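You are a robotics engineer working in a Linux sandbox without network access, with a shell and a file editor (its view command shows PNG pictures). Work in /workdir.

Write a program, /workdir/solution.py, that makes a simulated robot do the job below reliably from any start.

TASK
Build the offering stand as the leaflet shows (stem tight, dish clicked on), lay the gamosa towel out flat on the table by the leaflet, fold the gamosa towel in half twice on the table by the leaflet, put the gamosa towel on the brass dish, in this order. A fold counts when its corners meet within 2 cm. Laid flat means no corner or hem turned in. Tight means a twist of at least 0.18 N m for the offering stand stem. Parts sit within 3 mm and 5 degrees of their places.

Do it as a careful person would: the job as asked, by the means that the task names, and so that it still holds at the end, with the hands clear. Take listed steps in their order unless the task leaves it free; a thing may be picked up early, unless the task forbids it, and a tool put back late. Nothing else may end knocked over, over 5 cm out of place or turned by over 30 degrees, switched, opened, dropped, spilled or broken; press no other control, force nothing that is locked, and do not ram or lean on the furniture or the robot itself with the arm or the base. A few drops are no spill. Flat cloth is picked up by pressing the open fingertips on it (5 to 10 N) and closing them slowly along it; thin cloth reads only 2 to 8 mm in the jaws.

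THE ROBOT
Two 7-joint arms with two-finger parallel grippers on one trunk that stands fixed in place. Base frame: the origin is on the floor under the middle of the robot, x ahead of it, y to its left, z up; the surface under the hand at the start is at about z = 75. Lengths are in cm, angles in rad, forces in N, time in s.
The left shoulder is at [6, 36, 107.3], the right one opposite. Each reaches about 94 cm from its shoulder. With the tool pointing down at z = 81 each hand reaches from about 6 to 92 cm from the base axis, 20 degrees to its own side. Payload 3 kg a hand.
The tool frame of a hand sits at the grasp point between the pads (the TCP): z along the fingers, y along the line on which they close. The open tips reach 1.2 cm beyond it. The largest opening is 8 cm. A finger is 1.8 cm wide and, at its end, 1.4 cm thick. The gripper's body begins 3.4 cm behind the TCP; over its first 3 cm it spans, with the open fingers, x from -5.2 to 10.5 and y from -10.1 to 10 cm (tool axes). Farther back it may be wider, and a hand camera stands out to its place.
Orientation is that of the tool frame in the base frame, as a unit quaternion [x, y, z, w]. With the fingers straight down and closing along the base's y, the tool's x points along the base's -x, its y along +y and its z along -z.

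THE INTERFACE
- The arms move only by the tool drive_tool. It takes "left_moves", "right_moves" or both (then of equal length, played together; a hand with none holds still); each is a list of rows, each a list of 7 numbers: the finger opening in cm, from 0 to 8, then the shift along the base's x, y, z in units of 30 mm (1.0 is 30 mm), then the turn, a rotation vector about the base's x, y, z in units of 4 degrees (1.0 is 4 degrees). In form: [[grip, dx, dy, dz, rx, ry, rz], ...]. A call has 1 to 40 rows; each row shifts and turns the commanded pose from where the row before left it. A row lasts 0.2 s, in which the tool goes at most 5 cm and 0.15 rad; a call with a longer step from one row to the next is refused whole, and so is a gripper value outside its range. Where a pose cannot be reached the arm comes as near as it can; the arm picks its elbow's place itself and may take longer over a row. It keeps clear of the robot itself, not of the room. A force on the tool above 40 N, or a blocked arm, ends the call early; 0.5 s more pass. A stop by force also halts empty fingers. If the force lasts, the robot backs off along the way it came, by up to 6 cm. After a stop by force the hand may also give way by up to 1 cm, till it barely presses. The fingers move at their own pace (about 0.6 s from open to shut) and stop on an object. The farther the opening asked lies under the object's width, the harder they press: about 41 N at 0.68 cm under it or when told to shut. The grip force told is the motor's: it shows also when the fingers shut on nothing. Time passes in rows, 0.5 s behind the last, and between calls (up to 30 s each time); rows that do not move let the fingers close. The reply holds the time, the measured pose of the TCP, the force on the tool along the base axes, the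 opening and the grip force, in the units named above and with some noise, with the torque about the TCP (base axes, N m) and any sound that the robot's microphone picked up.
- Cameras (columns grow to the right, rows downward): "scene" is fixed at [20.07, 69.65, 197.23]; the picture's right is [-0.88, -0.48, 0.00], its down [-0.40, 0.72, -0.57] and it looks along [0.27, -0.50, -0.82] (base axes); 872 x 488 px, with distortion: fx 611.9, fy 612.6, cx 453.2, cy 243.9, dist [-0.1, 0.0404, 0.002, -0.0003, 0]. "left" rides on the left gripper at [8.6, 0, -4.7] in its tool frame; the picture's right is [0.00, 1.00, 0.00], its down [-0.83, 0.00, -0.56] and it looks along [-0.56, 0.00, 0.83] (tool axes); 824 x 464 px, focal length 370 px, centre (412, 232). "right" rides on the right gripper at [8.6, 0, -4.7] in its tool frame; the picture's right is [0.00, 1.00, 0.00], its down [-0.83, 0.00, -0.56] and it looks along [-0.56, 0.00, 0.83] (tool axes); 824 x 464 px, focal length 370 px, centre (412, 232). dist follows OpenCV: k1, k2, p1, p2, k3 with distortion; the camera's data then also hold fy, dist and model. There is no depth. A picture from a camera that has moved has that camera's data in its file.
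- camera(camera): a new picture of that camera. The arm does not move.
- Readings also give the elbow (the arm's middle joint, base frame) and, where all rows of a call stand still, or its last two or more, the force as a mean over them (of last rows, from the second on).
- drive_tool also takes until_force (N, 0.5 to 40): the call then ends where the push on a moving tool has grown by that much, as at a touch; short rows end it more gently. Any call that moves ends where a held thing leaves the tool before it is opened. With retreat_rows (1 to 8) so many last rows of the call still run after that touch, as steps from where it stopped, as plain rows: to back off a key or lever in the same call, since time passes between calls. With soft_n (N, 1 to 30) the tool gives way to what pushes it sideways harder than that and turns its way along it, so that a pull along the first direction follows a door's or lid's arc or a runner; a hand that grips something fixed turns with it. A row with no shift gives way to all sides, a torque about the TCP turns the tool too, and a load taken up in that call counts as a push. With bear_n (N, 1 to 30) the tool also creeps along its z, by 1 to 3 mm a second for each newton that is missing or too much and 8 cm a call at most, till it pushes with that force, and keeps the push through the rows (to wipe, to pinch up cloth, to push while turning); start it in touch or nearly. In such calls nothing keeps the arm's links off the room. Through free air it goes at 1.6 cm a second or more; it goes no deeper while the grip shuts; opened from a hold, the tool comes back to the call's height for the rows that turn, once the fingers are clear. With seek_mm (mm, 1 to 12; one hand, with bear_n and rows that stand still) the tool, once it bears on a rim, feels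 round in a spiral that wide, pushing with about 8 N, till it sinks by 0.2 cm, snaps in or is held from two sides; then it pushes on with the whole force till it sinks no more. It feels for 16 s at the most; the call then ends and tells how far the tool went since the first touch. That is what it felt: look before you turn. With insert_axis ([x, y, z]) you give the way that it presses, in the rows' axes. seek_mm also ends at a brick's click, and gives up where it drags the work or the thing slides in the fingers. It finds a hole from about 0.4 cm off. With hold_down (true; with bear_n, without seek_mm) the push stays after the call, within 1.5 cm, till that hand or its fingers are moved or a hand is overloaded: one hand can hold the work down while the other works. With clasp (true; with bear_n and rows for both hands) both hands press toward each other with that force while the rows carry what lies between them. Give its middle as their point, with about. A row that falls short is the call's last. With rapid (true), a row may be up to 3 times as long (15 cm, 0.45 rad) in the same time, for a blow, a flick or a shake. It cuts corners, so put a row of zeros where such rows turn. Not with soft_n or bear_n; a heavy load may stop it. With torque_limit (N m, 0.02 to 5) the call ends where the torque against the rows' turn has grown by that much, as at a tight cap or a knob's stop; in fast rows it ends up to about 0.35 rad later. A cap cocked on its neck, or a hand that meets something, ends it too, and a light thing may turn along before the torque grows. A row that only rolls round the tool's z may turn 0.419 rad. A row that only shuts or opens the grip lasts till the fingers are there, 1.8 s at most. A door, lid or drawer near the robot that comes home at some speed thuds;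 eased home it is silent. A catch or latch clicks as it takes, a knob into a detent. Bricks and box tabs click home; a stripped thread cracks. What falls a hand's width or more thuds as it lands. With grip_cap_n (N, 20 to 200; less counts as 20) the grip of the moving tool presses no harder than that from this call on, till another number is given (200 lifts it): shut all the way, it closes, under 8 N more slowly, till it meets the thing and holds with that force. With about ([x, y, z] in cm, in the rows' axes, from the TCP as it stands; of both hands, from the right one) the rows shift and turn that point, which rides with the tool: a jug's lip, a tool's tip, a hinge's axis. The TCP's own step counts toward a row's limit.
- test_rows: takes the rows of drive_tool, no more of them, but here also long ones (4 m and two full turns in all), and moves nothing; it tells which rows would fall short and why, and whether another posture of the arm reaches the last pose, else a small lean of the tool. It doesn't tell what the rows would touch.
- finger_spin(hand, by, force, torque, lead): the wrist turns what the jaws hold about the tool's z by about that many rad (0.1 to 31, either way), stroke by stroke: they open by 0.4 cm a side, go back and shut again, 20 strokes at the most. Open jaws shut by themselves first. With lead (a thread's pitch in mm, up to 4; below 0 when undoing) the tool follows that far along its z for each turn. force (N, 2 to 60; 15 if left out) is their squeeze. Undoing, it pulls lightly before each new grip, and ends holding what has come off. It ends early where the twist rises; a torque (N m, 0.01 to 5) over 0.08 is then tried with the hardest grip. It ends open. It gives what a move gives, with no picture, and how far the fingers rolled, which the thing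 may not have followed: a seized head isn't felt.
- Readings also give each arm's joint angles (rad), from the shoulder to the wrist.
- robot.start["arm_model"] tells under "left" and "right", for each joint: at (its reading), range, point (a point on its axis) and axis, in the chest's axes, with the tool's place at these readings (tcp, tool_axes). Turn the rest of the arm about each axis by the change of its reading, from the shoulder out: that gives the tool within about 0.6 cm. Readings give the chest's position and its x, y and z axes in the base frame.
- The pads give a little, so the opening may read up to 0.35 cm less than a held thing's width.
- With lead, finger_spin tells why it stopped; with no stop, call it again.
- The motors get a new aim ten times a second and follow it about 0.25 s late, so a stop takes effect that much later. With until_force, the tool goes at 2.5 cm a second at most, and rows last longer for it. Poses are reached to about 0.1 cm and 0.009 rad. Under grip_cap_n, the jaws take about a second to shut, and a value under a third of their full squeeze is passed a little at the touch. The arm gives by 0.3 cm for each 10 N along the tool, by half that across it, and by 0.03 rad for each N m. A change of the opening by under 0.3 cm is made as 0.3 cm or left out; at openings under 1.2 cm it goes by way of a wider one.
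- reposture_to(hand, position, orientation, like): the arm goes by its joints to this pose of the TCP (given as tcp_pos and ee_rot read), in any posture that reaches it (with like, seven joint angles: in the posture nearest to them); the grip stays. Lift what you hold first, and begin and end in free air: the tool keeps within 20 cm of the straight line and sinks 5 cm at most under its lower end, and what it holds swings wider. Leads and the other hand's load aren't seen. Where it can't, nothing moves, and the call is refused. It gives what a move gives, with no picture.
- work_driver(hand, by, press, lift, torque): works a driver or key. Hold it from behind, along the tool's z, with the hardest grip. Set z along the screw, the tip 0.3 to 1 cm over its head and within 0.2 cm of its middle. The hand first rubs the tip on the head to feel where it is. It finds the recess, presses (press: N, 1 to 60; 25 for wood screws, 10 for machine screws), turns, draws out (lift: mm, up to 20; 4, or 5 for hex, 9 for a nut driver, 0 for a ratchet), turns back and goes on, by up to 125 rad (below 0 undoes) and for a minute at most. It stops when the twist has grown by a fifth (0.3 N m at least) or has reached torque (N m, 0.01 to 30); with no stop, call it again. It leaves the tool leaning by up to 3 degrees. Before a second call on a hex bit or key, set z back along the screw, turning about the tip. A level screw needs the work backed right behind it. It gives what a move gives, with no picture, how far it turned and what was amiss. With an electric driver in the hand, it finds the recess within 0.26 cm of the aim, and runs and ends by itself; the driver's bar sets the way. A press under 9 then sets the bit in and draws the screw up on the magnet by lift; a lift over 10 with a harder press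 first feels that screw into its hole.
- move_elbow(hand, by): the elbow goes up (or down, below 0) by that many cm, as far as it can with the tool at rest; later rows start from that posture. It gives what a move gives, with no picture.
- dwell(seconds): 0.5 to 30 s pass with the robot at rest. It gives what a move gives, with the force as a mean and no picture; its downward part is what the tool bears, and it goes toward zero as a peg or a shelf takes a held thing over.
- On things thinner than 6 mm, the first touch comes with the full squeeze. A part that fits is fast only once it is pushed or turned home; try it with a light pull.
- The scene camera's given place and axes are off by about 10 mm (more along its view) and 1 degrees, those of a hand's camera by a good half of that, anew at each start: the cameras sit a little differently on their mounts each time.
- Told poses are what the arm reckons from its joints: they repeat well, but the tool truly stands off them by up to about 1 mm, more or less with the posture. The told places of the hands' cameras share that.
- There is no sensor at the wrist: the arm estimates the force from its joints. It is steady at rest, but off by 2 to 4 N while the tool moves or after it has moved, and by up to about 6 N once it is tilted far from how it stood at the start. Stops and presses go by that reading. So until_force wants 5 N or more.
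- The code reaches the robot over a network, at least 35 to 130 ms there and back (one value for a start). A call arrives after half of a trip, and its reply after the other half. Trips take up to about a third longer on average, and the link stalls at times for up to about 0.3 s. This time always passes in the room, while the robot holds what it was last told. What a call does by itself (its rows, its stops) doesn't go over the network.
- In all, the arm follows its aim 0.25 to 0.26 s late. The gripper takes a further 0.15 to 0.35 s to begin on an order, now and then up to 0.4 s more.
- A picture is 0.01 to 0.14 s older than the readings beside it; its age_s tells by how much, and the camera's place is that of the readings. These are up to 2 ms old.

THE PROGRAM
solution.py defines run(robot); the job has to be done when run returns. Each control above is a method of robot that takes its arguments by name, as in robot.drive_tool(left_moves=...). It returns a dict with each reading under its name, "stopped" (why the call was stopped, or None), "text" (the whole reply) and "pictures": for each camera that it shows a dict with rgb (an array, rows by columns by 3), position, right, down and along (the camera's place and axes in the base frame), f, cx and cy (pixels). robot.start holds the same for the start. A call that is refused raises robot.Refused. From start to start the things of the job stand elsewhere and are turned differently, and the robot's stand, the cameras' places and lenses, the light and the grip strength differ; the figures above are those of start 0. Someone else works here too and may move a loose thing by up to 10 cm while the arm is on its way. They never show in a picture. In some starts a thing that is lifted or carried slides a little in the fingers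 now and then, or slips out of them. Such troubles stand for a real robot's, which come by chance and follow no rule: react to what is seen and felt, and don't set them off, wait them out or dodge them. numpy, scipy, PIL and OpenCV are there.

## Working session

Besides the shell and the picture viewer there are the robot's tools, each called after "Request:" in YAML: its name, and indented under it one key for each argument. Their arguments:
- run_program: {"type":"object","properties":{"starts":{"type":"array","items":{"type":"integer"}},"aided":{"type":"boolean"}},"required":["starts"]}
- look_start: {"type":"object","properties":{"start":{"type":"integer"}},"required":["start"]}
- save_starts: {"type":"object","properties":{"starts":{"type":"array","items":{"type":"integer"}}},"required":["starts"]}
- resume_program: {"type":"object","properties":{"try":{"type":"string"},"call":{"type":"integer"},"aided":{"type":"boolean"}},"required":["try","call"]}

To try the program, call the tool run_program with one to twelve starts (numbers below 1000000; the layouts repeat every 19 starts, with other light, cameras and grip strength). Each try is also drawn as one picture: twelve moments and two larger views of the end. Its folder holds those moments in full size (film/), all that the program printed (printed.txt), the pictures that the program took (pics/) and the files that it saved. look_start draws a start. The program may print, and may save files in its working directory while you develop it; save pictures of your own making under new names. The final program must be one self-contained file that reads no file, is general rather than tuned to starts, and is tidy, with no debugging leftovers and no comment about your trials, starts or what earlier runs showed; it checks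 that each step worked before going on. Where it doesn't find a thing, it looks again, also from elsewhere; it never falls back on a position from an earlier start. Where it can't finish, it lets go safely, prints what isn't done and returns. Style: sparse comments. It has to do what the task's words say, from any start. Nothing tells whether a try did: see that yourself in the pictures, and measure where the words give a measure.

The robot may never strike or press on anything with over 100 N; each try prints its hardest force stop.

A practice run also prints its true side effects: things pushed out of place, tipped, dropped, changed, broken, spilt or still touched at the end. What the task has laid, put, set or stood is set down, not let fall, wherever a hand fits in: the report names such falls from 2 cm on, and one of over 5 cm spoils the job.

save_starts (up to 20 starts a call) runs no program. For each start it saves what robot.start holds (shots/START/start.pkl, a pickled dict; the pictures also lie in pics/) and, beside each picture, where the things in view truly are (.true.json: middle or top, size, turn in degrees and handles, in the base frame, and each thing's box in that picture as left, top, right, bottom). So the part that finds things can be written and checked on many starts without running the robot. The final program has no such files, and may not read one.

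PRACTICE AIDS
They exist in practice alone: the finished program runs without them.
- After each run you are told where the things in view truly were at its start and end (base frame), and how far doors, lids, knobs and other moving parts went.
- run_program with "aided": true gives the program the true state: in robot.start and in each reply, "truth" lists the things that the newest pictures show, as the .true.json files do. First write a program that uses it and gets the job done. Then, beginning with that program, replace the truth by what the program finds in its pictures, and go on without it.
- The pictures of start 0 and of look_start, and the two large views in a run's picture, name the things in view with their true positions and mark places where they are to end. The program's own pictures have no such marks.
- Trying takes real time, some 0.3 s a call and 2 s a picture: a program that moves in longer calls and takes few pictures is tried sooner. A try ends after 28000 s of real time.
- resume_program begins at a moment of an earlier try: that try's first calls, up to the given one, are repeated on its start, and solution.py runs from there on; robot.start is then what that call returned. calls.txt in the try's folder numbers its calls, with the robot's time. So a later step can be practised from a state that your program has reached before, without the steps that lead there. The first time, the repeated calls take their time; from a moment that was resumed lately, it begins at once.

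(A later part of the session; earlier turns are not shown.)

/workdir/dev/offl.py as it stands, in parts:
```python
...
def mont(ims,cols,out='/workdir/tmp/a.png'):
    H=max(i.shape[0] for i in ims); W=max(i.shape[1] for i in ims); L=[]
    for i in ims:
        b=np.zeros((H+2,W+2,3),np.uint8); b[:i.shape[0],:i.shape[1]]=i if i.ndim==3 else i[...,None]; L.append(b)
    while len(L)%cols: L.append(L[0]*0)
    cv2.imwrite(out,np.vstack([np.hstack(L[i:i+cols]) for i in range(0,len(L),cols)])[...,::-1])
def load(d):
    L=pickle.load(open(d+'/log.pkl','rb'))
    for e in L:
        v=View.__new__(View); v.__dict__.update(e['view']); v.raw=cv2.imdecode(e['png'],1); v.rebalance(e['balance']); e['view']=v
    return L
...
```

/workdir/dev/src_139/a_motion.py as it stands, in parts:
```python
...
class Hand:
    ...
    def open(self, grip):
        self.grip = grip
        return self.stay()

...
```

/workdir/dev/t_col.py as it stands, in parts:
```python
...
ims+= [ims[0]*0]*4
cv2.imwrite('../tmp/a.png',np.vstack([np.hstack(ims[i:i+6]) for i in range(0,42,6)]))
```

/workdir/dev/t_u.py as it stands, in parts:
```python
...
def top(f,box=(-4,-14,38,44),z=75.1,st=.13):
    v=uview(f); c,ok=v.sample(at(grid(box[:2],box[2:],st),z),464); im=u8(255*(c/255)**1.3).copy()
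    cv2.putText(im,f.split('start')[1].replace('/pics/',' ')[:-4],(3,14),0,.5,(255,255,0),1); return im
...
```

```bash
cd /workdir; cmp solution.py dev/clean_144.py && echo same; wc solution.py; ls runs/144_start264 | head -30; cat runs/144_start264/printed.txt | head -60; wc -l runs/144_start264/calls.txt
```

```text
same
 1943 11475 97438 solution.py
calls.txt
film
film.png
pics
printed.txt
solution.py
Could not put the stem on the rod: it did not go onto the rod.
Could not put the stem on the rod: the arm met something.
Could not put the stem on the rod: the arm met something.
Could not put the stem on the rod: the arm met something.
Could not put the stem on the rod: the arm met something.
Could not put the stem on the rod: the arm met something.
Not done: put the stem on the rod, and what follows it.
125 runs/144_start264/calls.txt
```

```bash
cd /workdir/dev; cat t_u.py; cat src/e_stand.py
```

```text
exec(open('offl.py').read())
ORG={**{k:(52.5,0) for k in(0,3,12,14)},**{k:(47.5,-5) for k in (1,6,18)},2:(42.5,0),4:(37.5,-5),5:(37.5,-10),13:(37.5,10),16:(37.5,0),7:(32.5,-5),8:(32.5,0),10:(32.5,0),**{k:(27.5,-5) for k in (9,15,17)},11:(50.9,5.9)}
def uview(f):
    lay=int(f.split('start')[1].split('/')[0])%19
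    j=json.load(open(f.replace('.png','.json'))); j['rgb']=cv2.imread(f)[...,::-1]; rig=fake_rig(); rig.adopt_frame(np.array(ORG[lay],float),rad(-45)*(lay==11))
    return View(j,rig.left)
def top(f,box=(-4,-14,38,44),z=75.1,st=.13):
    v=uview(f); c,ok=v.sample(at(grid(box[:2],box[2:],st),z),464); im=u8(255*(c/255)**1.3).copy()
    cv2.putText(im,f.split('start')[1].replace('/pics/',' ')[:-4],(3,14),0,.5,(255,255,0),1); return im
def lefts(d): return sorted(glob.glob(d+'/pics/*_left.png'))
if __name__=='__main__':
    ims=[]
    if ':' in sys.argv[1]:
        for a in sys.argv[1:]:
            r,ii=a.split(':'); d=glob.glob('../runs/'+r.replace('/','_start'))[0]
            ims+=[top(glob.glob(d+'/pics/%03d_*.png'%int(i))[0]) for i in ii.split(',')]
    else:
      for d in sorted(glob.glob('../runs/%s_*'%sys.argv[1])):
        fs=[f for f in lefts(d)[6:] if abs(json.load(open(f.replace('.png','.json')))['position'][2]-123)<1.5]
        print(d,[f.split('/')[-1][:3] for f in fs]); ims.append(top(fs[-1]))
    mont(ims,4)


def persist(what, step, recover, tries=4):
    trouble = None
    for _ in range(tries):
        try:
            if trouble:
                recover()
            return step()
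        except Trouble as error:
            trouble = error
            print(f'Could not {what}: {trouble}.')
    with suppress(Trouble):
        recover()
    raise Stuck(what)


class Stand:
    """Builds the stand with the right hand: foot, petal ring, silver collar, stem, dish."""
    SEAT, ROD_TOP, STEM_TOP, DISH_BASE = 81.4, 85.7, 91.2, 90.05
    HANG = rad(40)

    def __init__(self, rig):
        self.rig, self.hand = rig, rig.right
        self.dish = Part('dish', brass, [(16.26, 3.5), (15.41, 3.32), (14.53, 1.5), (9.9, 1.38), (4.92, 1.41)], 13.5)
        self.foot = Part('foot', brass, [(7.48, 0.65), (6.75, 1.2)], 7.5)
        self.collar = Part('silver collar', silver, [(2.7, 1.3), (0.52, 2.0)], 2.7)
        self.stem = Stem('stem', brass, [(2.7, 6.5)], 2.7)
        self.ring = Part('petal ring', brass, [(2.7, 0.9), (0.52, 1.2)], 2.7)
        self.loose = [self.dish, self.foot, self.collar, self.stem, self.ring]
        self.held = None
        self.swings = itertools.cycle([(0, -0.4, 0.4, -0.9, -1.5), (-0.9, -1.5), (0.4, 0.9)])

    def build(self, views):
        self.rig.left.park()
        self.spot_all(views)
        for what, step in (('put the petal ring on the rod', lambda: self.thread(self.ring, 0.0)),
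                           ('put the silver collar on the rod', lambda: self.thread(self.collar, 1.2)),
                           ('put the stem on the rod', self.place_stem),
                           ('screw the stem tight', self.tighten),
                           ('click the dish on', self.mount_dish)):
            persist(what, step, self.recover, 6)

    def others(self, part):
        return [other for other in self.loose if other is not part and other.place is not None]

    def spot_all(self, views):
        for index, part in enumerate(self.loose):
            known = [other for other in self.loose[:index] if other.place is not None]
            score, place, axis = spot_part(views, part, known, (0, -HALF_WIDTH), (LEAFLET + 8, HALF_WIDTH), 0.25)
            part.place, part.axis = (place, axis) if score > 0.3 else (None, None)

    def sweep(self):
        self.spot_all([overhead(self.hand, np.array(place), 38) for place in ((26, -30), (8, -30), (12, -10), (22, 4))])

    def find(self, part, yaw=None):
        """Looks at a part from straight above, following it if it is no longer where it was."""
        for _ in range(5):
            if part.place is None:
                self.sweep()
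                if part.place is None:
                    break
            view = overhead(self.hand, part.place, max(26, 22 + 1.2 * part.radius), yaw)
            for reach in (2, 13):
                score, place, axis = spot_part([view], part, self.others(part), part.place - reach, part.place + reach,
                                               0.12 if part.radius < 4 else 0.25)
                if score > (0.75 if part is self.stem else 0.4):
                    break
            if axis is None and place is not None:
                base, strength = fit_rims(view, part.rims, at(place, TABLE), 0.7)
                place, score = base[:2], score * (strength > 0.55)
            part.place, part.axis = (place, axis) if score > 0.35 else (None, None)
            if part.place is not None and norm(place - view.eye[:2]) < 2.5:
                return
        raise Trouble(f'the {part.name} was not found')

    def clearance(self, pose, grip, target=None):
        """How far the hand stays from the leaflet and from all parts but the target."""
        points = hand_points(pose, grip)
        shapes = {self.foot: ((7.5, 1.3), (5.5, 3.2), (4, 4.8), (2.7, 16.5)), self.dish: ((16.3, 3.5),), self.stem: ((3.9, 6.6),)}
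        gaps = [np.maximum(LEAFLET + 0.3 * (points[:, 2] - TABLE) - points[:, 0], abs(points[:, 1]) - 22)]
        for part in self.others(target):
            distance = np.linalg.norm(points[:, :2] - part.place, axis=1)
            gaps += [np.maximum(distance - radius, points[:, 2] - TABLE - top) for radius, top in shapes.get(part, ((2.7, 2),))]
        return np.min(gaps)

    def top_grasp(self, part, z, grip):
        easy = self.hand.easy_yaw(part.place)
        poses = [Pose(at(part.place, z), easy + rad(turn)) for turn in range(-120, 121, 6)]
        poses.sort(key=lambda pose: 0.3 * abs(pose.yaw - easy) - min(self.clearance(pose, grip, part), 2.5))
        return next((pose for pose in poses[:30:2] if self.hand.can(*self.hand.way_to(pose.moved(-UP), 93))), poses[0])

    def close_on(self, grasp, part, low, high):
        hand = self.hand
        hand.move(grasp.moved(-3 * grasp.rot[:, 2]), step=2.5)
        if hand.touch(grasp.pos - hand.pos, force=8, step=0.5):
            raise Trouble(f'a finger came down on something at the {part.name}')
        hand.settle(grasp)
        hand.open(0)
        if not low < hand.gap < high:
            hand.open(7.5 if high > 3 else 3)
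            raise Trouble(f'the {part.name} was not between the fingers')
        self.held = part

    def release(self, grip, fitted=False):
        if fitted:
            self.loose.remove(self.held)
        self.held = None
        self.hand.open(grip)

    def pick_upright(self, part, z):
        hand = self.hand
        hand.grip = 7.2
        grasp = self.top_grasp(part, z, hand.grip)
        hand.move(*hand.way_to(grasp.level(z + 6.5), 93))
        base, strength = fit_rims(hand.look(), part.rims, at(part.place, TABLE), 1.2)
        if strength < 0.4 or norm(base[:2] - part.place) > 0.6:
            raise Trouble(f'the {part.name} has moved')
        self.close_on(grasp, part, 4.8, 5.7)
        return hand.pos[2] - TABLE

    def holding(self, part):
        if self.hand.gap < 0.2 or (part.radius < 4 and self.hand.gap < 4.6):
            raise Trouble(f'the {part.name} is no longer in the fingers')

    def follow_foot(self, view, least=0.4):
        base, strength = fit_rims(view, self.foot.rims, at(self.foot.place, TABLE), 1.0)
        if strength > least:
            self.foot.place = base[:2]
        return strength > least

    def over_rod(self, part, hold, z):
        """Carries a part, held that far above its base, till its hole is over the rod."""
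        hand = self.hand
        for _ in range(3):
            yaw = wrap(hand.pose.yaw, hand.easy_yaw(self.foot.place))
            hand.move(*hand.way_to(Pose(at(self.foot.place, z), yaw), z), step=2.5)
            self.holding(part)
            view, before = hand.look(), self.foot.place
            if self.follow_foot(view) and norm(self.foot.place - before) < 0.8:
                base, strength = fit_rims(view, part.rims[-1:], hand.pos - hold * UP, 0.8, floor=464)
                offset = base - hand.pos if strength > 0.3 else np.zeros(3)
                return hand.settle(Pose(at(self.foot.place - offset[:2], z), yaw))
            self.find(self.foot)
        raise Trouble('the foot was not where it was seen')

    def lower_onto_rod(self, seat, slack, step):
        hand = self.hand
        for seek in (5, 10, None):
            hand.touch(UP * (seat - 1.5 - hand.pos[2]), force=6, step=step)
            if hand.pos[2] < seat - 1:
                break
            if hand.pos[2] < seat + slack:
                return
            if seek:
                with suppress(Bump):
                    hand.stay(5, bear_n=8, seek_mm=seek)
                hand.move(hand.pose.moved(0.1 * UP))
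        raise Trouble('it did not go onto the rod')

    def thread(self, part, below):
        hand = self.hand
        self.find(self.foot)
        self.find(part)
        hold = self.pick_upright(part, TABLE + 1.5)
        away = unit(part.place - self.dish.place) * np.clip(20.5 - norm(part.place - self.dish.place), 0, 2.5)
        hand.move(hand.pose.moved(at(away, 0.8)), step=1)
        self.over_rod(part, hold, self.ROD_TOP + hold + 0.9)
        self.lower_onto_rod(self.SEAT + below + hold, 0.8, 0.4)
        self.holding(part)
        self.release(7, fitted=True)
        hand.move(hand.pose.level(94))

    def free_spot(self, part, poses_at):
        """The pose at which a held part is set down: clear of the edges and of the other parts, and not far off."""
        options = []
        for spot in grid((6, -36), (32, 0), 2).reshape(-1, 2):
            room = min(norm(spot - other.place) - other.radius - part.radius for other in self.others(part))
            cost = 0.04 * norm(spot - part.place) + 0.4 * max(31 - norm(spot - self.hand.shoulder[:2]), 0)
            options += [(min(room, 3) + min(self.clearance(pose, 7, part), 2) - cost
                         - 0.3 * max(abs(self.hand.stretch(pose) - 50) - 14, 0), spot, pose)
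                        for pose in poses_at(spot) if room > 0]
        return sorted(options, key=lambda option: -option[0])

    def set_down(self, pose):
        hand = self.hand
        hand.move(*hand.way_to(pose.moved(1.5 * UP), hand.pos[2]), step=2.5, turn=0.1)
        hand.touch(-3.5 * UP)
        self.release(7.2)
        hand.move(hand.pose.moved(-5 * hand.rot[:, 2]), step=2)

    def head_grasps(self, axis):
        head = at(self.stem.place + 2.65 * axis, TABLE + 2.7)
        return [Pose(head, wrap(angle_of(side * axis), self.hand.easy_yaw(head)), -axis * rad(lean)) for side, lean in ((-1, 22), (1, 43))]

    def room_for(self, grasp):
        return min(self.clearance(grasp.moved(-back * grasp.rot[:, 2]), 7.6, self.stem) for back in (0, 3, 6))

    def turn_stem(self):
        """Takes the lying stem by its ends and turns it so that the hand has room at its head."""
        hand, stem = self.hand, self.stem
        easy = hand.easy_yaw(stem.place)
        grasp = max((Pose(at(stem.place, TABLE + 2.9), wrap(angle_of(side * left_of(stem.axis)), easy)) for side in (1, -1)),
                    key=lambda pose: min(self.room_for(pose), 2) - abs(pose.yaw - easy))
        turn = max(np.radians([-60, -45, -30, 30, 45, 60]), key=lambda turn: min(
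            self.room_for(Pose(grasp.pos, grasp.yaw + turn)), self.room_for(self.head_grasps(heading(angle_of(stem.axis) + turn))[0])))
        hand.grip = 8
        hand.move(*hand.way_to(grasp.moved(8 * UP), 95))
        self.close_on(grasp, stem, 5.8, 7.0)
        self.set_down(Pose(grasp.pos, grasp.yaw + turn))
        hand.rise(95)

    def passes_foot(self, start, end):
        return np.linalg.norm(np.linspace(start, end, 12)[2:] - self.foot.place, axis=1).min() > min(norm(start - self.foot.place), 12.5)

    def raise_stem(self):
        """Takes the lying stem by its head, tips it upright and stands it on the table; tells whether the hand had a way to."""
        hand, stem = self.hand, self.stem
        hand.grip, swings = 7.6, next(self.swings)
        for grasp in filter(lambda grasp: self.room_for(grasp) > -0.9, self.head_grasps(stem.axis)):
            way = hand.way_to(grasp.moved(-8 * grasp.rot[:, 2]), 95)
            for _, spot, upright in self.free_spot(stem, lambda spot: [
                    Pose(at(spot, TABLE + 5.85), grasp.yaw + turn, heading(angle_of(stem.axis) + turn) * (rad(83.5) - norm(grasp.lean)))
                    for turn in swings if self.passes_foot(stem.place, spot)])[:48:4]:
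                carry = grasp.moved(3 * UP), grasp.to(upright.pos + 2.5 * UP), upright.moved(2.5 * UP)
                if hand.can(*way, grasp, *carry, upright, upright.moved(-6 * upright.rot[:, 2])):
                    hand.move(*way)
                    self.close_on(grasp, stem, 5.0, 5.7)
                    try:
                        hand.move(*carry, step=2, turn=0.1)
                    except Bump:
                        hand.move(hand.pose.moved(3 * UP), grasp.to(hand.pos + 3 * UP), step=2, turn=0.1)
                        self.set_down(grasp)
                        raise
                    self.holding(stem)
                    self.set_down(upright)
                    stem.place, stem.axis = spot, None
                    hand.straighten(spot)
                    return True
        return False

    def place_stem(self):
        hand, stem = self.hand, self.stem
        self.find(stem)
        if stem.axis is not None:
            if not self.raise_stem():
                self.turn_stem()
            self.find(stem)
            if stem.axis is not None:
                raise Trouble('the stem does not stand yet')
        hold = self.pick_upright(stem, TABLE + 6.0)
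        self.over_rod(stem, hold, self.ROD_TOP + hold + 0.8)
        self.lower_onto_rod(self.ROD_TOP - 0.5 + hold, 0.28, 0.2)
        self.holding(stem)
        self.release(6.6, fitted=True)

    def tighten(self):
        """Turns the stem stroke by stroke, bearing down so that the foot stays, till two strokes in a row meet the twist."""
        hand, turned_by, firm = self.hand, 0.0, 0
        if hand.pos[2] > 93:
            self.find(self.foot)
        for _ in range(14):
            hand.grip = 6.8
            z = self.STEM_TOP - 0.5 + 0.5 * ramp(turned_by, 26, 0)
            start = Pose(at(self.foot.place, z), hand.easy_yaw(self.foot.place) + rad(125))
            if firm:
                start.yaw = min(start.yaw, hand.pose.yaw + 0.8)
            hand.move(*hand.way_to(start, z + 2.5)[:2], turn=0.14)
            if not self.follow_foot(hand.look()):
                raise Trouble('the foot has moved')
            hand.touch(at(self.foot.place, z) - hand.pos, force=8, step=0.5)
            hand.settle(start.to(at(self.foot.place, z)))
            hand.open(0)
            self.holding(self.stem)
            pose = hand.pose
            try:
                reply = hand.move(Pose(pose.pos, pose.yaw - (0.8 if firm else 4.7)), turn=0.1 if firm else 0.3, bear_n=18, torque_limit=0.35)
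                firm = firm + 1 if reply['stopped'] else 0
            except Bump:
                firm = 1
            turned_by += pose.yaw - hand.pose.yaw
            hand.open(6.8)
            if firm == 2:
                break
        hand.move(hand.pose.level(self.STEM_TOP + 4))
        hand.grip = 2.0
        hand.move(hand.pose.level(self.STEM_TOP + 2.5))
        hand.touch(-2.5 * UP, step=0.2)
        top = hand.pos[2] - TIP
        hand.move(hand.pose.level(100))
        if firm < 2 or abs(top - self.STEM_TOP) > 0.35:
            raise Trouble('the stem is not down on the collar')

    def rim_grasp(self, base, side, tilt=0.0):
        """The fingers astride the slanting wall of a dish whose other side hangs down by tilt."""
        out = heading(side)
        return Pose(base + turned(at(-tilt * left_of(out), 0)) @ at(15.4 * out, 2.95), side - math.pi / 2, out * (tilt - rad(23)))

    def carry_height(self, side):
        return self.STEM_TOP + 7 + 10 * max(heading(side) @ unit(self.dish.place - self.foot.place), 0)

    def tipping_way(self, side):
        """Tips the dish up over its far edge and lifts it: held level, it would pry the fingers open."""
        way = []
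        for part in np.linspace(0, 1, 5):
            tilt = part * self.HANG
            shift = heading(side) * (14.5 * (math.cos(tilt) - 1) + 2.5 * part) - [1.5 * (part > 0), 0]
            way.append(self.rim_grasp(at(self.dish.place + shift, TABLE + 14.5 * math.sin(tilt)), side, tilt))
        return way + [self.rim_grasp(at(self.dish.place + shift - [2, 0], self.carry_height(side)), side, self.HANG)]

    def levelling_way(self, place, side):
        """Brings the hanging dish down over the stem, level by the time that the stem takes its weight."""
        return [self.rim_grasp(at(place, self.STEM_TOP + height), side, part * self.HANG) for part, height in
                ((1, self.carry_height(side) - self.STEM_TOP), (1, 4), (0.75, 3), (0.5, 2.2), (0.25, 1.4), (0, 0.6), (0, -1.3))]

    def place_dish(self):
        hand, dish, foot = self.hand, self.dish, self.foot
        self.find(foot)
        self.find(dish)
        hand.grip = 3.0
        plans = []
        for first, last in itertools.product(np.radians(np.arange(135, 230, 15)), np.radians(np.arange(120, 250, 15))):
            up, down = self.tipping_way(first), self.levelling_way(foot.place, last)
            cost = (sum(max(abs(hand.stretch(pose) - 52) - 14, 0) for pose in (up[0], up[-1], down[0], down[-1]))
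                    + 3 * abs(first - math.pi) + 2 * abs(last - first) + 10 * max(2 - self.clearance(up[0], 3, dish), 0))
            plans.append((cost, last, up, down))
        for _, side, up, down in sorted(plans, key=lambda plan: plan[0])[:12]:
            way = hand.way_to(up[0].moved(-8 * up[0].rot[:, 2]), 98)
            if hand.can(*way, *up, *down):
                break
        else:
            raise Trouble('the dish is out of reach')
        hand.move(*way)
        base, strength = fit_rims(hand.look(), dish.rims, at(dish.place, TABLE), 1.2)
        if strength < 0.4 or norm(base[:2] - dish.place) > 0.6:
            raise Trouble('the dish has moved')
        self.close_on(up[0], dish, 0.3, 0.9)
        hand.move(*up[1:-1], step=1.5, turn=0.07)
        self.dish_swing()
        hand.move(up[-1], down[0], step=2, turn=0.07)
        down = self.levelling_way(foot.place - self.dish_swing(), side)
        hand.move(*down[1:-1], step=1.5, turn=0.1)
        hand.move(down[-1], step=0.4, until_force=16)
        self.release(3, fitted=True)
        hand.move(hand.pose.moved(-8 * hand.rot[:, 2]), step=2)

    def dish_swing(self):
        """How far the middle of the held dish has swung aside."""
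        self.holding(self.dish)
        pivot, axes = self.hand.pos, self.hand.rot @ turned([rad(-23), 0, 0]) @ [[0, 1, 0], [1, 0, 0], [0, 0, -1]]
        base, _, strength = fit_held_dish(self.hand.look(), self.dish.rims, pivot, pivot - axes @ [15.4, 0, 2.95], axes)
        if strength < 0.3 or self.hand.gap > 1.0:
            raise Trouble('the dish hangs askew in the fingers')
        return (base - pivot) @ axes[:, 1] * axes[:2, 1] * (strength > 0.42)

    def see_dish(self):
        """Whether the dish is seen level on its stem."""
        view = overhead(self.hand, self.foot.place, 46)
        base, strength = fit_rims(view, self.dish.rims, at(self.foot.place, self.DISH_BASE), 1.5)
        if strength > 0.6:
            self.dish.place = self.foot.place = base[:2]
        return strength > 0.6

    def mount_dish(self):
        """Sets the dish on the stem and presses its middle till it clicks."""
        hand, seated = self.hand, self.DISH_BASE + 1.5 + TIP + 0.2
        if self.dish in self.loose:
            self.place_dish()
        self.see_dish()
        hand.grip = 0
        hand.move(*hand.way_to(Pose(at(self.foot.place, seated + 2.5), hand.easy_yaw(self.foot.place)), 102))
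        if not hand.touch(-3.3 * UP, force=6, step=0.2) or hand.pos[2] < seated - 0.4:
            self.loose.append(self.dish)
            raise Trouble('the dish is not on the stem')
        clicked = hand.pos[2] > seated + 0.3 and 'heard' in hand.stay(5, bear_n=12, seek_mm=8)
        clicked = 'heard' in hand.stay(10, bear_n=29) or clicked
        if not clicked:
            hand.move(hand.pose.moved(0.5 * UP))
            clicked = 'heard' in hand.move(hand.pose.moved(-2.5 * UP), step=0.1, until_force=34)
        hand.move(hand.pose.level(102), step=2)
        hand.open(8)
        if not self.see_dish():
            raise Trouble('the dish does not sit level on the stem')
        if not clicked:
            raise Trouble('no click was heard')

    def recover(self):
        """Sets down what the hand still holds, and looks at the parts anew."""
        hand = self.hand
        part, pose = self.held if hand.gap > 0.25 else None, hand.pose
        if part is self.dish:
            self.return_dish()
        elif part:
            hand.move(pose.level(max(pose.pos[2], 93.5 if part is self.stem else 88.5)), step=2)
            self.set_down(self.free_spot(part, lambda spot: [pose.to(at(spot, TABLE + (6 if part is self.stem else 1.5)))])[0][2])
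        self.release(7 if hand.gap > 3.5 else 3)
        hand.rise(102)
        hand.grip = 8
        hand.straighten(np.array([18.0, -24.0]))
        if self.dish in self.loose:
            self.sweep()

    def return_dish(self):
        hand = self.hand
        side = hand.pose.yaw + math.pi / 2
        way = self.tipping_way(side)
        if norm(hand.pos[:2] - way[-1].pos[:2]) > 8 and hand.pos[2] > self.STEM_TOP:
            way = self.tipping_way(np.clip(side, rad(135), rad(210)))
            hand.move(way[-1].to(at(hand.pos, way[-1].pos[2])), way[-1], step=2, turn=0.07)
        hand.move(*[pose for pose in way[:0:-1] if pose.pos[2] < hand.pos[2] + 1], way[0].moved([-1.5, 0, 0.2]), step=1.5, turn=0.07)
        self.release(3)
        hand.move(hand.pose.moved(-6 * hand.rot[:, 2]), step=2)
```

View /workdir/runs/144_start264/film.png

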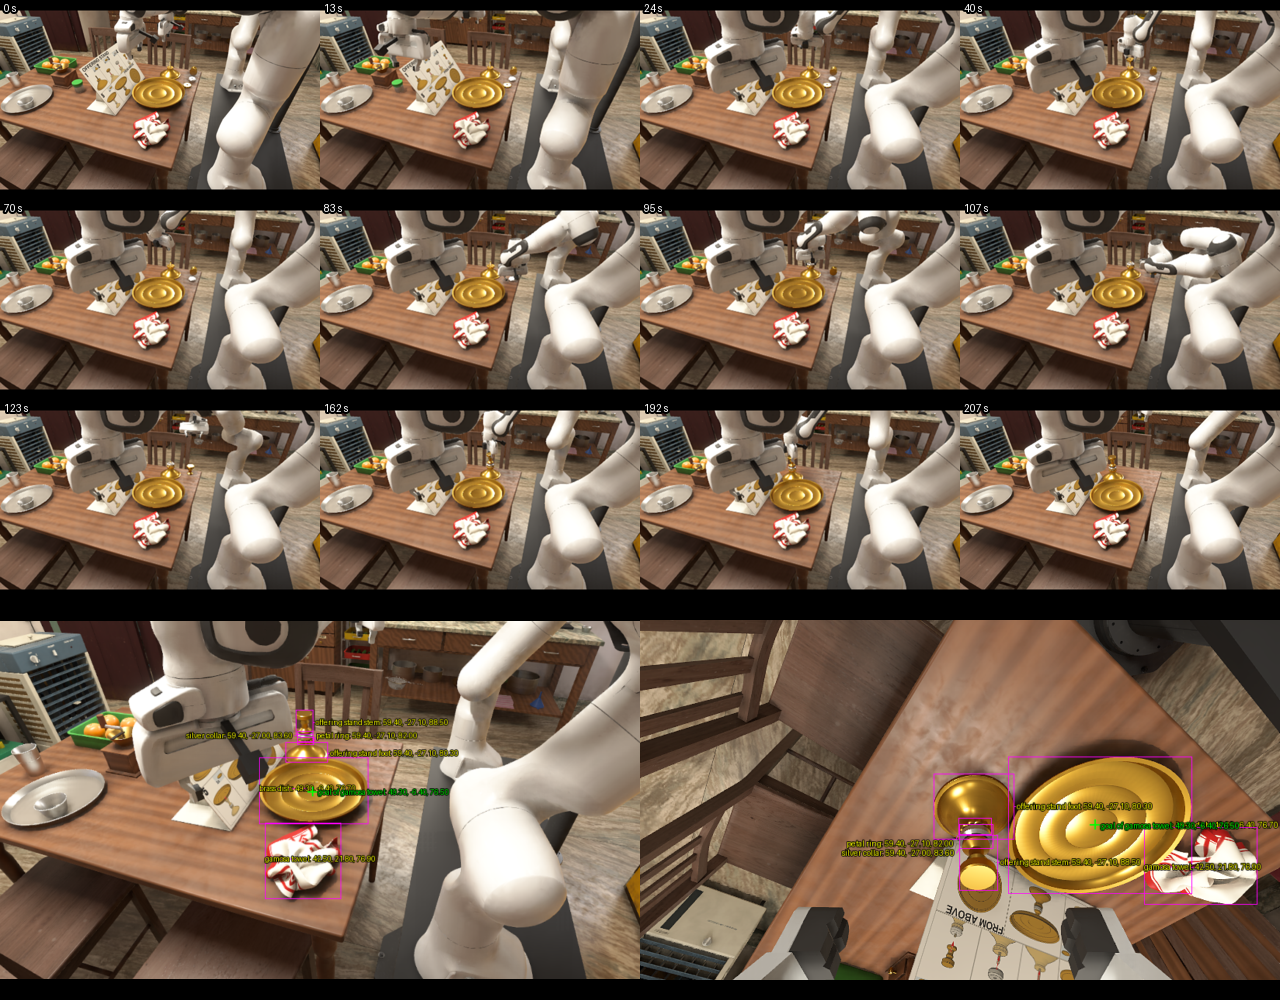

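```bash
cd /workdir; cut -c1-260 runs/144_start264/calls.txt | sed -n 40,125p; ls runs/144_start264/pics
```

```text
40 65.7 s drive_tool
41 66.9 s drive_tool
42 68.2 s drive_tool
43 68.3 s test_rows
44 70.4 s drive_tool
45 70.5 s camera
46 70.7 s test_rows
47 73.3 s drive_tool
48 73.5 s camera
49 73.7 s test_rows
50 77.7 s drive_tool
51 77.8 s camera
52 78.9 s drive_tool
53 80.9 s drive_tool
54 81.8 s drive_tool
55 82.6 s drive_tool
56 83.5 s drive_tool
57 85.2 s drive_tool
58 86.1 s drive_tool
59 89.1 s drive_tool
60 89.2 s camera
61 90.1 s drive_tool
62 91.0 s drive_tool
63 91.8 s drive_tool
64 94.9 s drive_tool
65 96.1 s drive_tool
66 97.4 s drive_tool
67 97.5 s test_rows
68 99.3 s drive_tool
69 99.5 s camera
70 100.5 s test_rows
71 104.1 s drive_tool
72 105.1 s drive_tool
73 107.0 s drive_tool
74 107.8 s drive_tool
75 108.7 s drive_tool
76 109.5 s drive_tool
77 111.3 s drive_tool
78 115.7 s drive_tool
79 116.8 s drive_tool
80 118.9 s drive_tool
81 119.9 s drive_tool
82 121.2 s drive_tool
83 121.3 s test_rows
84 123.3 s drive_tool
85 127.4 s reposture_to
86 127.6 s test_rows
87 129.0 s drive_tool
88 129.1 s camera
89 130.1 s test_rows
90 131.9 s drive_tool
91 132.0 s camera
92 133.1 s drive_tool
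93 134.9 s drive_tool
94 135.8 s drive_tool
95 136.6 s drive_tool
96 138.3 s drive_tool
97 141.2 s drive_tool
98 141.3 s camera
99 142.2 s drive_tool
100 143.1 s drive_tool
101 144.9 s drive_tool
102 162.2 s drive_tool
103 163.0 s drive_tool
104 164.2 s drive_tool
105 181.2 s drive_tool
106 182.1 s drive_tool
107 183.3 s drive_tool
108 184.2 s drive_tool
109 186.7 s drive_tool
110 187.7 s drive_tool
111 189.2 s drive_tool
112 190.4 s drive_tool
113 192.0 s drive_tool
114 193.0 s drive_tool
115 194.5 s drive_tool
116 195.7 s drive_tool
117 197.1 s drive_tool
118 198.1 s drive_tool
119 199.5 s drive_tool
120 200.3 s drive_tool
121 201.2 s reposture_to
122 202.4 s drive_tool
123 202.6 s test_rows
124 204.9 s drive_tool
125 206.6 s reposture_to
000_left.json
000_left.png
000_right.json
000_right.png
000_scene.json
000_scene.png
002_left.json
002_left.png
003_right.json
003_right.png
005_left.json
005_left.png
006_right.json
006_right.png
009_left.json
009_left.png
010_right.json
010_right.png
012_left.json
012_left.png
013_right.json
013_right.png
016_left.json
016_left.png
017_right.json
017_right.png
023_right.json
023_right.png
026_right.json
026_right.png
029_right.json
029_right.png
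039_right.json
039_right.png
054_right.json
054_right.png
057_right.json
057_right.png
061_right.json
061_right.png
072_right.json
072_right.png
082_right.json
082_right.png
105_right.json
105_right.png
109_right.json
109_right.png
117_right.json
117_right.png
```

```bash
cd /workdir/dev; sed -i 's/print(d,\[f.split(.\/.)\[-1\]\[:3\] for f in fs\]); ims.append(top(fs\[-1\]))/print(d,[f.split("\/")[-1][:3] for f in fs]); ims+=[top(f) for f in fs[-1:]]/' t_u.py; timeout 100 python3 t_u.py 144
```

```text
../runs/144_start259 ['231', '309']
../runs/144_start260 ['271', '355', '366', '377']
../runs/144_start261 ['224', '302']
../runs/144_start262 ['230', '296']
../runs/144_start263 ['226', '313']
../runs/144_start264 []
../runs/144_start265 ['227', '293', '305']
../runs/144_start266 ['265', '338']
../runs/144_start267 ['226', '281']
../runs/144_start268 ['237', '324']
../runs/144_start277 ['220', '300', '321']
../runs/144_start296 ['283', '442', '454']
```

View /workdir/tmp/a.png

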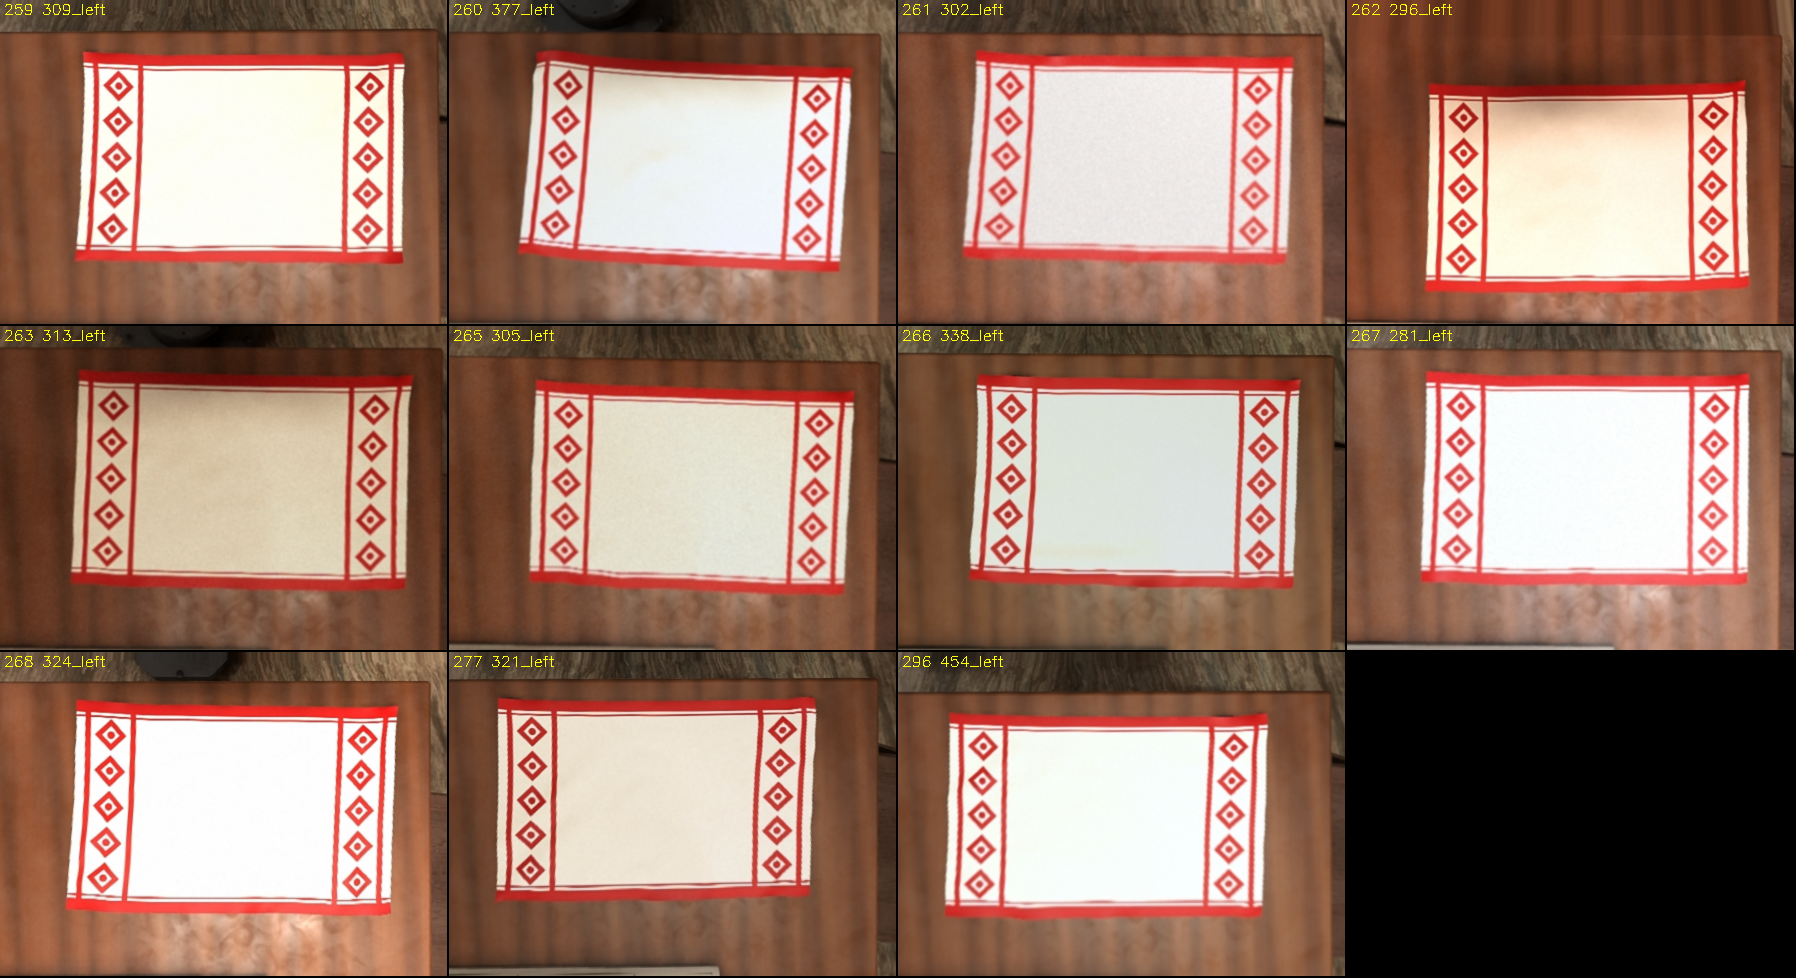

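```bash
cd /workdir; python3 -c "
import cv2,numpy as np
d='runs/144_start264/'
ims=[cv2.imread(d+'pics/%s_right.png'%k) for k in ('072','105','109','117')]
cv2.imwrite('tmp/b.png',np.vstack([np.hstack(ims[:2]),np.hstack(ims[2:])]))
"; cat dev/src/*hand*.py 2>/dev/null | head -220; ls dev/src
```

```text
a_motion.py
b_view.py
c_survey.py
d_parts.py
e_stand.py
f_cloth.py
g_towel.py
h_run.py
```

View /workdir/tmp/b.png

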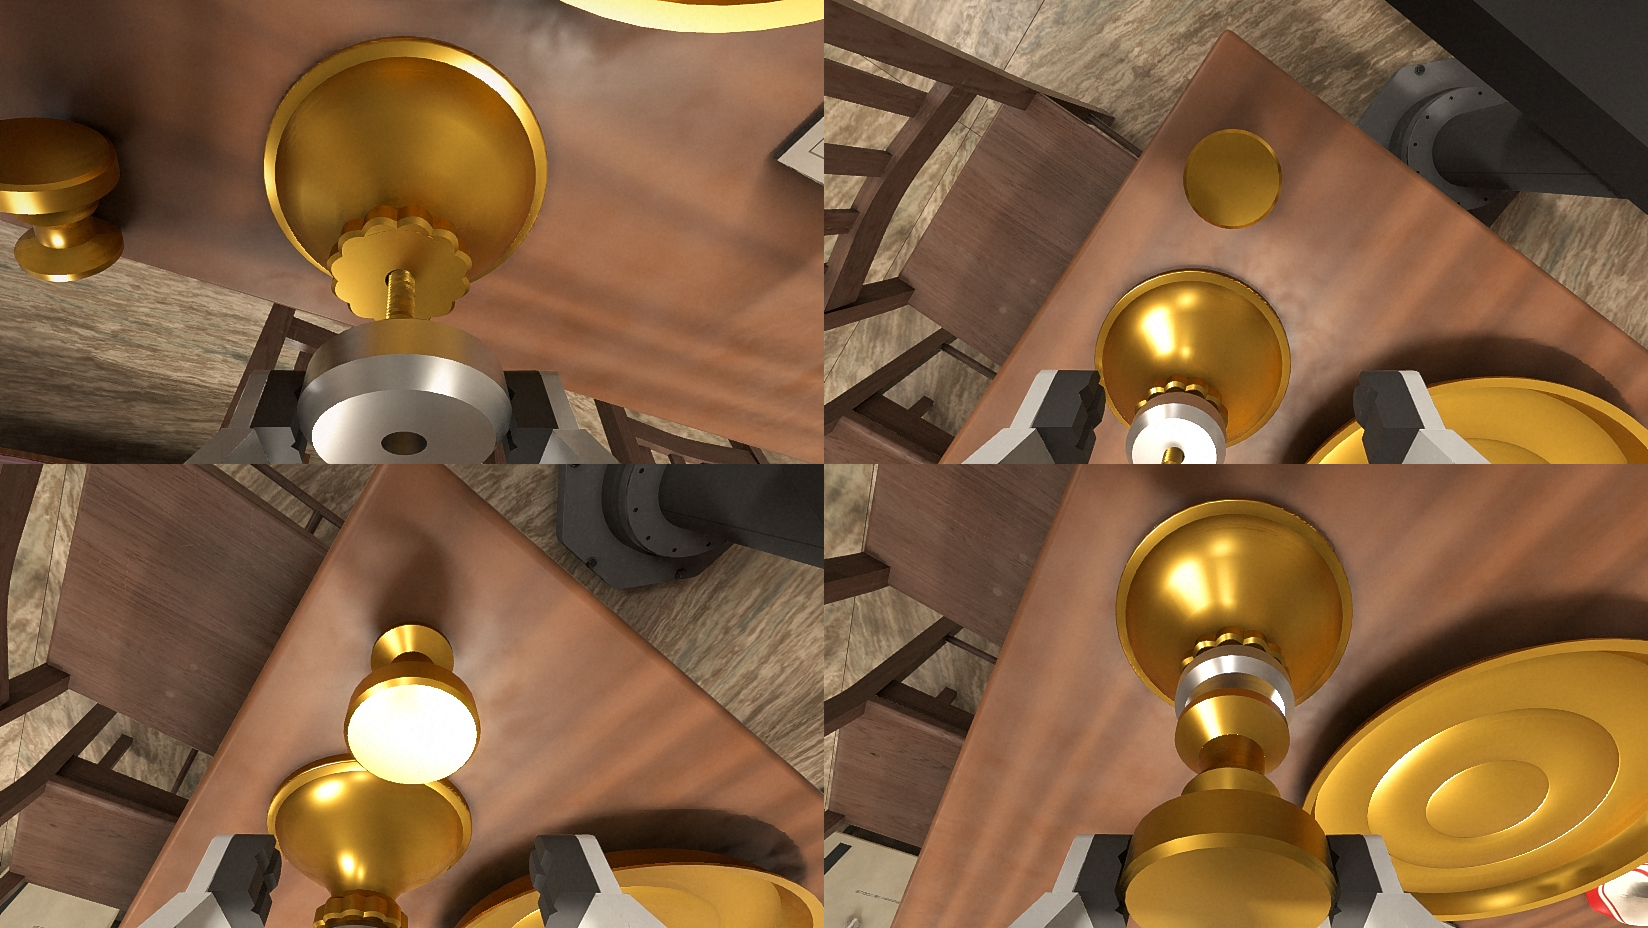

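```bash
cd /workdir/dev; cat > t_s.py <<'E'
exec(open('offl.py').read())
import t_u
ims=[]
for d in sorted(glob.glob('../runs/144_*')):
    fs=[(f,json.load(open(f.replace('.png','.json')))) for f in sorted(glob.glob(d+'/pics/*_right.png'))]
    c=[(f,j['position'][2]) for f,j in fs if 96.9<j['position'][2]<98.2 and int(f.split('/')[-1][:3])>80]
    f,z=c[0]; im=cv2.imread(f)[164:,262:562,::-1].copy(); cv2.putText(im,d[-3:]+' %.2f'%z,(3,14),0,.5,(255,255,0),1); ims.append(im)
    for y in (160,200,240): cv2.line(im,(0,y),(300,y),(0,255,255),1)
mont(ims,6)
a=cv2.imread('../tmp/a.png')
b=[cv2.resize(t_u.top(f,box=(-1,-6,13,8),st=.04),(300,300))[...,::-1] for f in ('../runs/144_start260/pics/355_left.png','../runs/144_start260/pics/366_left.png','../runs/144_start260/pics/377_left.png')]
b+=[cv2.resize(t_u.top(f,box=(-1,24,13,38),st=.04),(300,300))[...,::-1] for f in ('../runs/144_start260/pics/355_left.png','../runs/144_start260/pics/366_left.png','../runs/144_start260/pics/377_left.png')]
b=np.hstack(b); b=cv2.resize(b,(a.shape[1],300))
cv2.imwrite('../tmp/a.png',np.vstack([a,b]))
E
timeout 100 python3 t_s.py; sed -n '/^class Hand/,$p' src/a_motion.py | head -190; cat src/h_run.py
```

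```text
class Hand:
    def __init__(self, rig, name):
        self.rig, self.name = rig, name
        self.side = 1 if name == 'left' else -1
        self.grip, self.yaw = 8.0, 0.0
        self.mount, self.balance, self.bias = np.zeros(6), np.ones(3), np.zeros(3)

    def reading(self, key):
        return self.rig.state[f'{self.name}_{key}']

    @property
    def pos(self):
        return self.rig.local(self.reading('tcp_pos')) + self.bias

    @property
    def rot(self):
        return self.rig.axes.T @ Rotation.from_quat(self.reading('ee_rot')).as_matrix()

    @property
    def pose(self):
        return Pose.of(self.pos, self.rot, self.yaw)

    @property
    def gap(self):
        return self.reading('finger_gap')

    @property
    def force(self):
        return self.rig.axes.T @ self.rig.state.get(f'{self.name}_mean force', self.reading('force'))

    @property
    def shoulder(self):
        return self.rig.local([6.0, 36.0 * self.side, 107.3])

    def bearing(self, pos):
        return angle_of(pos[:2] - self.shoulder[:2])

    def easy_yaw(self, pos):
        """The yaw at which the wrist is in the middle of its range."""
        return self.bearing(pos) - self.side * rad(45)

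    def stretch(self, pose):
        """How far the wrist is from the shoulder; the arm spans about 72."""
        axis = pose.rot[:, 2]
        offset = pose.pos - 20.7 * axis - self.shoulder
        return math.hypot(offset @ axis, norm(np.cross(offset, axis)) - 8.8)

    def reaching(self, pose, limit=68.0, out=None, least=0.0):
        """The pose, leant along the line from the shoulder or in a given direction as far as the reach needs."""
        out = (heading(self.bearing(pose.pos)) if out is None else out) * (1 if self.stretch(pose) > least else -1)
        for extra in np.radians(np.arange(0, 70, 2)):
            leant = Pose(pose.pos, pose.yaw, pose.lean + out * extra)
            if least < self.stretch(leant) < limit:
                break
        return leant

    def move(self, *way, **options):
        return self.rig.move({self: way}, **options)

    def can(self, *way):
        return self.rig.can({self: way})

    def way_to(self, pose, height):
        now = self.pose
        return now.level(max(now.pos[2], height)), pose.level(max(pose.pos[2], height)), pose

    def rise(self, z):
        """Goes up to z, giving up some of its lean and yaw where the arm needs that."""
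        now = self.pose
        if now.pos[2] > z - 0.5:
            return
        for ease, shift in itertools.product((0, 0.25, 0.6, 1), (0, 6, -6)):
            goal = now.toward(Pose(now.pos, self.easy_yaw(now.pos)), ease).to(at(now.pos[:2] + shift * heading(self.bearing(now.pos)), z))
            if self.can(goal):
                return self.move(goal, step=3)
        self.move(now.level(z))

    def straighten(self, place, z=104):
        """Lifts the hand and brings the arm to its usual posture over a place."""
        self.rise(z - 2)
        pose = Pose(at(place, z), self.easy_yaw(place))
        pose = self.reaching(pose.moved(at(heading(self.bearing(place)), 0) * max(40 - self.stretch(pose), 0)))
        self.rig.call('reposture_to', hand=self.name, position=(self.rig.origin + self.rig.axes @ pose.pos).tolist(),
                      orientation=Rotation.from_matrix(self.rig.axes @ pose.rot).as_quat().tolist(),
                      like=[0.1, 0.0, 0.1, 2.0, 0.0, 1.1, -0.8])
        self.yaw = pose.yaw

    def flare(self, drop=3):
        """Brings the elbow up and then outward, where it is clear of the other arm."""
        for by in (30, -drop):
            with suppress(Trouble):
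                self.rig.call('move_elbow', hand=self.name, by=by)

    def park(self):
        self.straighten(self.rig.local([42, 42 * self.side, 0]), 114)

    def settle(self, pose):
        for _ in range(3):
            self.move(pose, step=2)
            if norm(self.pos - pose.pos) < 0.06:
                break

    def touch(self, shift, force=5, step=0.3):
        """Moves until something is felt; tells whether it was."""
        with suppress(Bump):
            return bool(self.move(self.pose.moved(shift), step=step, until_force=force)['stopped'])
        return True

    def stay(self, rows=1, **options):
        return self.rig.drive({self: [[self.grip] + [0.0] * 6] * rows}, **options)

    def open(self, grip):
        self.grip = grip
        return self.stay()

    def look(self):
        picture = self.rig.call('camera', camera=self.name)['pictures'][self.name]
        return View(picture, self)


class Rig:
    def __init__(self, robot):
        self.robot, self.state = robot, robot.start
        self.origin, self.axes, self.dish = np.zeros(3), np.eye(3), None
        self.left, self.right = self.hands = Hand(self, 'left'), Hand(self, 'right')

    def local(self, point):
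        return (np.asarray(point, float) - self.origin) @ self.axes

    def adopt_frame(self, origin, yaw):
        self.origin, self.axes = at(origin, 0), turned(UP * yaw)
        for hand in self.hands:
            hand.yaw -= yaw

    def call(self, control, **arguments):
        try:
            reply = getattr(self.robot, control)(**arguments)
        except self.robot.Refused as refusal:
            raise Trouble(f'{control} was refused: {refusal}')
        if 'left_tcp_pos' in reply:
            self.state = reply
        return reply

    def row(self, grip, a, b):
        spin = Rotation.from_matrix(b.rot @ a.rot.T).as_rotvec(degrees=True)
        return [float(v) for v in (grip, *self.axes @ (b.pos - a.pos) / 3, *self.axes @ spin / 4)]

    def paths(self, ways, step, turn):
        paths = {hand: [hand.pose] for hand in ways}
        for goals in zip(*ways.values()):
            legs = [(path, path[-1], goal) for path, goal in zip(paths.values(), goals)]
            count = max(math.ceil(max(norm(b.pos - a.pos) / step, (abs(b.yaw - a.yaw) + norm(b.lean - a.lean)) / turn) - 0.01)
                        for _, a, b in legs)
            for path, a, b in legs:
                path += [a.toward(b, (i + 1) / count) for i in range(count)]
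        return {hand: path if len(path) > 1 else path * 2 for hand, path in paths.items()}

    def rows(self, paths):
        return {hand: [self.row(hand.grip, a, b) for a, b in zip(path, path[1:])] for hand, path in paths.items()}

    def can(self, ways):
        rows = self.rows(self.paths(ways, 25, 0.7))
        return not self.grazes(ways) and 'fall short' not in self.call('test_rows', **{f'{hand.name}_moves': rows[hand] for hand in rows})['text']

    def drive(self, rows, **options):
        reply = self.call('drive_tool', **{f'{hand.name}_moves': rows[hand] for hand in rows}, **options)
        stop = reply['stopped'] or ''
        if 'left the tool' in stop:
            raise Trouble('it slipped out of the fingers')
        if 'passed its limit' in stop or 'blocked' in stop:
            raise Bump('the arm met something')
        if 'out of reach' in reply['text']:
            raise Short('a pose was out of reach')
        return reply

    def headroom(self, pose, grip):
        """How far a hand in a pose stays from the finished stand's dish."""
        wrist = np.vstack([pose.pos + at(6 * around(8), -back) @ pose.rot.T for back in range(10, 26, 5)])
        points = np.vstack([hand_points(pose, grip), wrist])
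        radius, z = np.linalg.norm(points[:, :2] - self.dish, axis=1), points[:, 2]
        return np.max([radius - DISH_RADIUS, z - np.interp(radius, (14, 15.4), (DISH_FLOOR - 2, DISH_FLOOR + 2)), 89 - z], 0).min()

    def grazes(self, ways):
        for hand, path in self.paths(ways, 2.5, 0.14).items() if self.dish is not None else ():
            rooms = [self.headroom(pose, hand.grip) for pose in path]
            if min(rooms) < min(rooms[0] - 0.1, 0.4):
                return True
        return False

    def move(self, ways, step=4.0, turn=0.14, retries=3, **options):


def run(robot):
    rig = Rig(robot)
    try:
        views = persist('find the table', lambda: survey(rig), lambda: [hand.park() for hand in rig.hands], 3)
        stand = Stand(rig)
        stand.build(views)
        rig.right.park()
        Towel(rig, stand.dish.place).serve()
    except (Stuck, Trouble) as step:
        print(f'Not done: {step}, and what follows it.')
    for hand in rig.hands:
        with suppress(Trouble):
            hand.open(8)
            hand.park()
```

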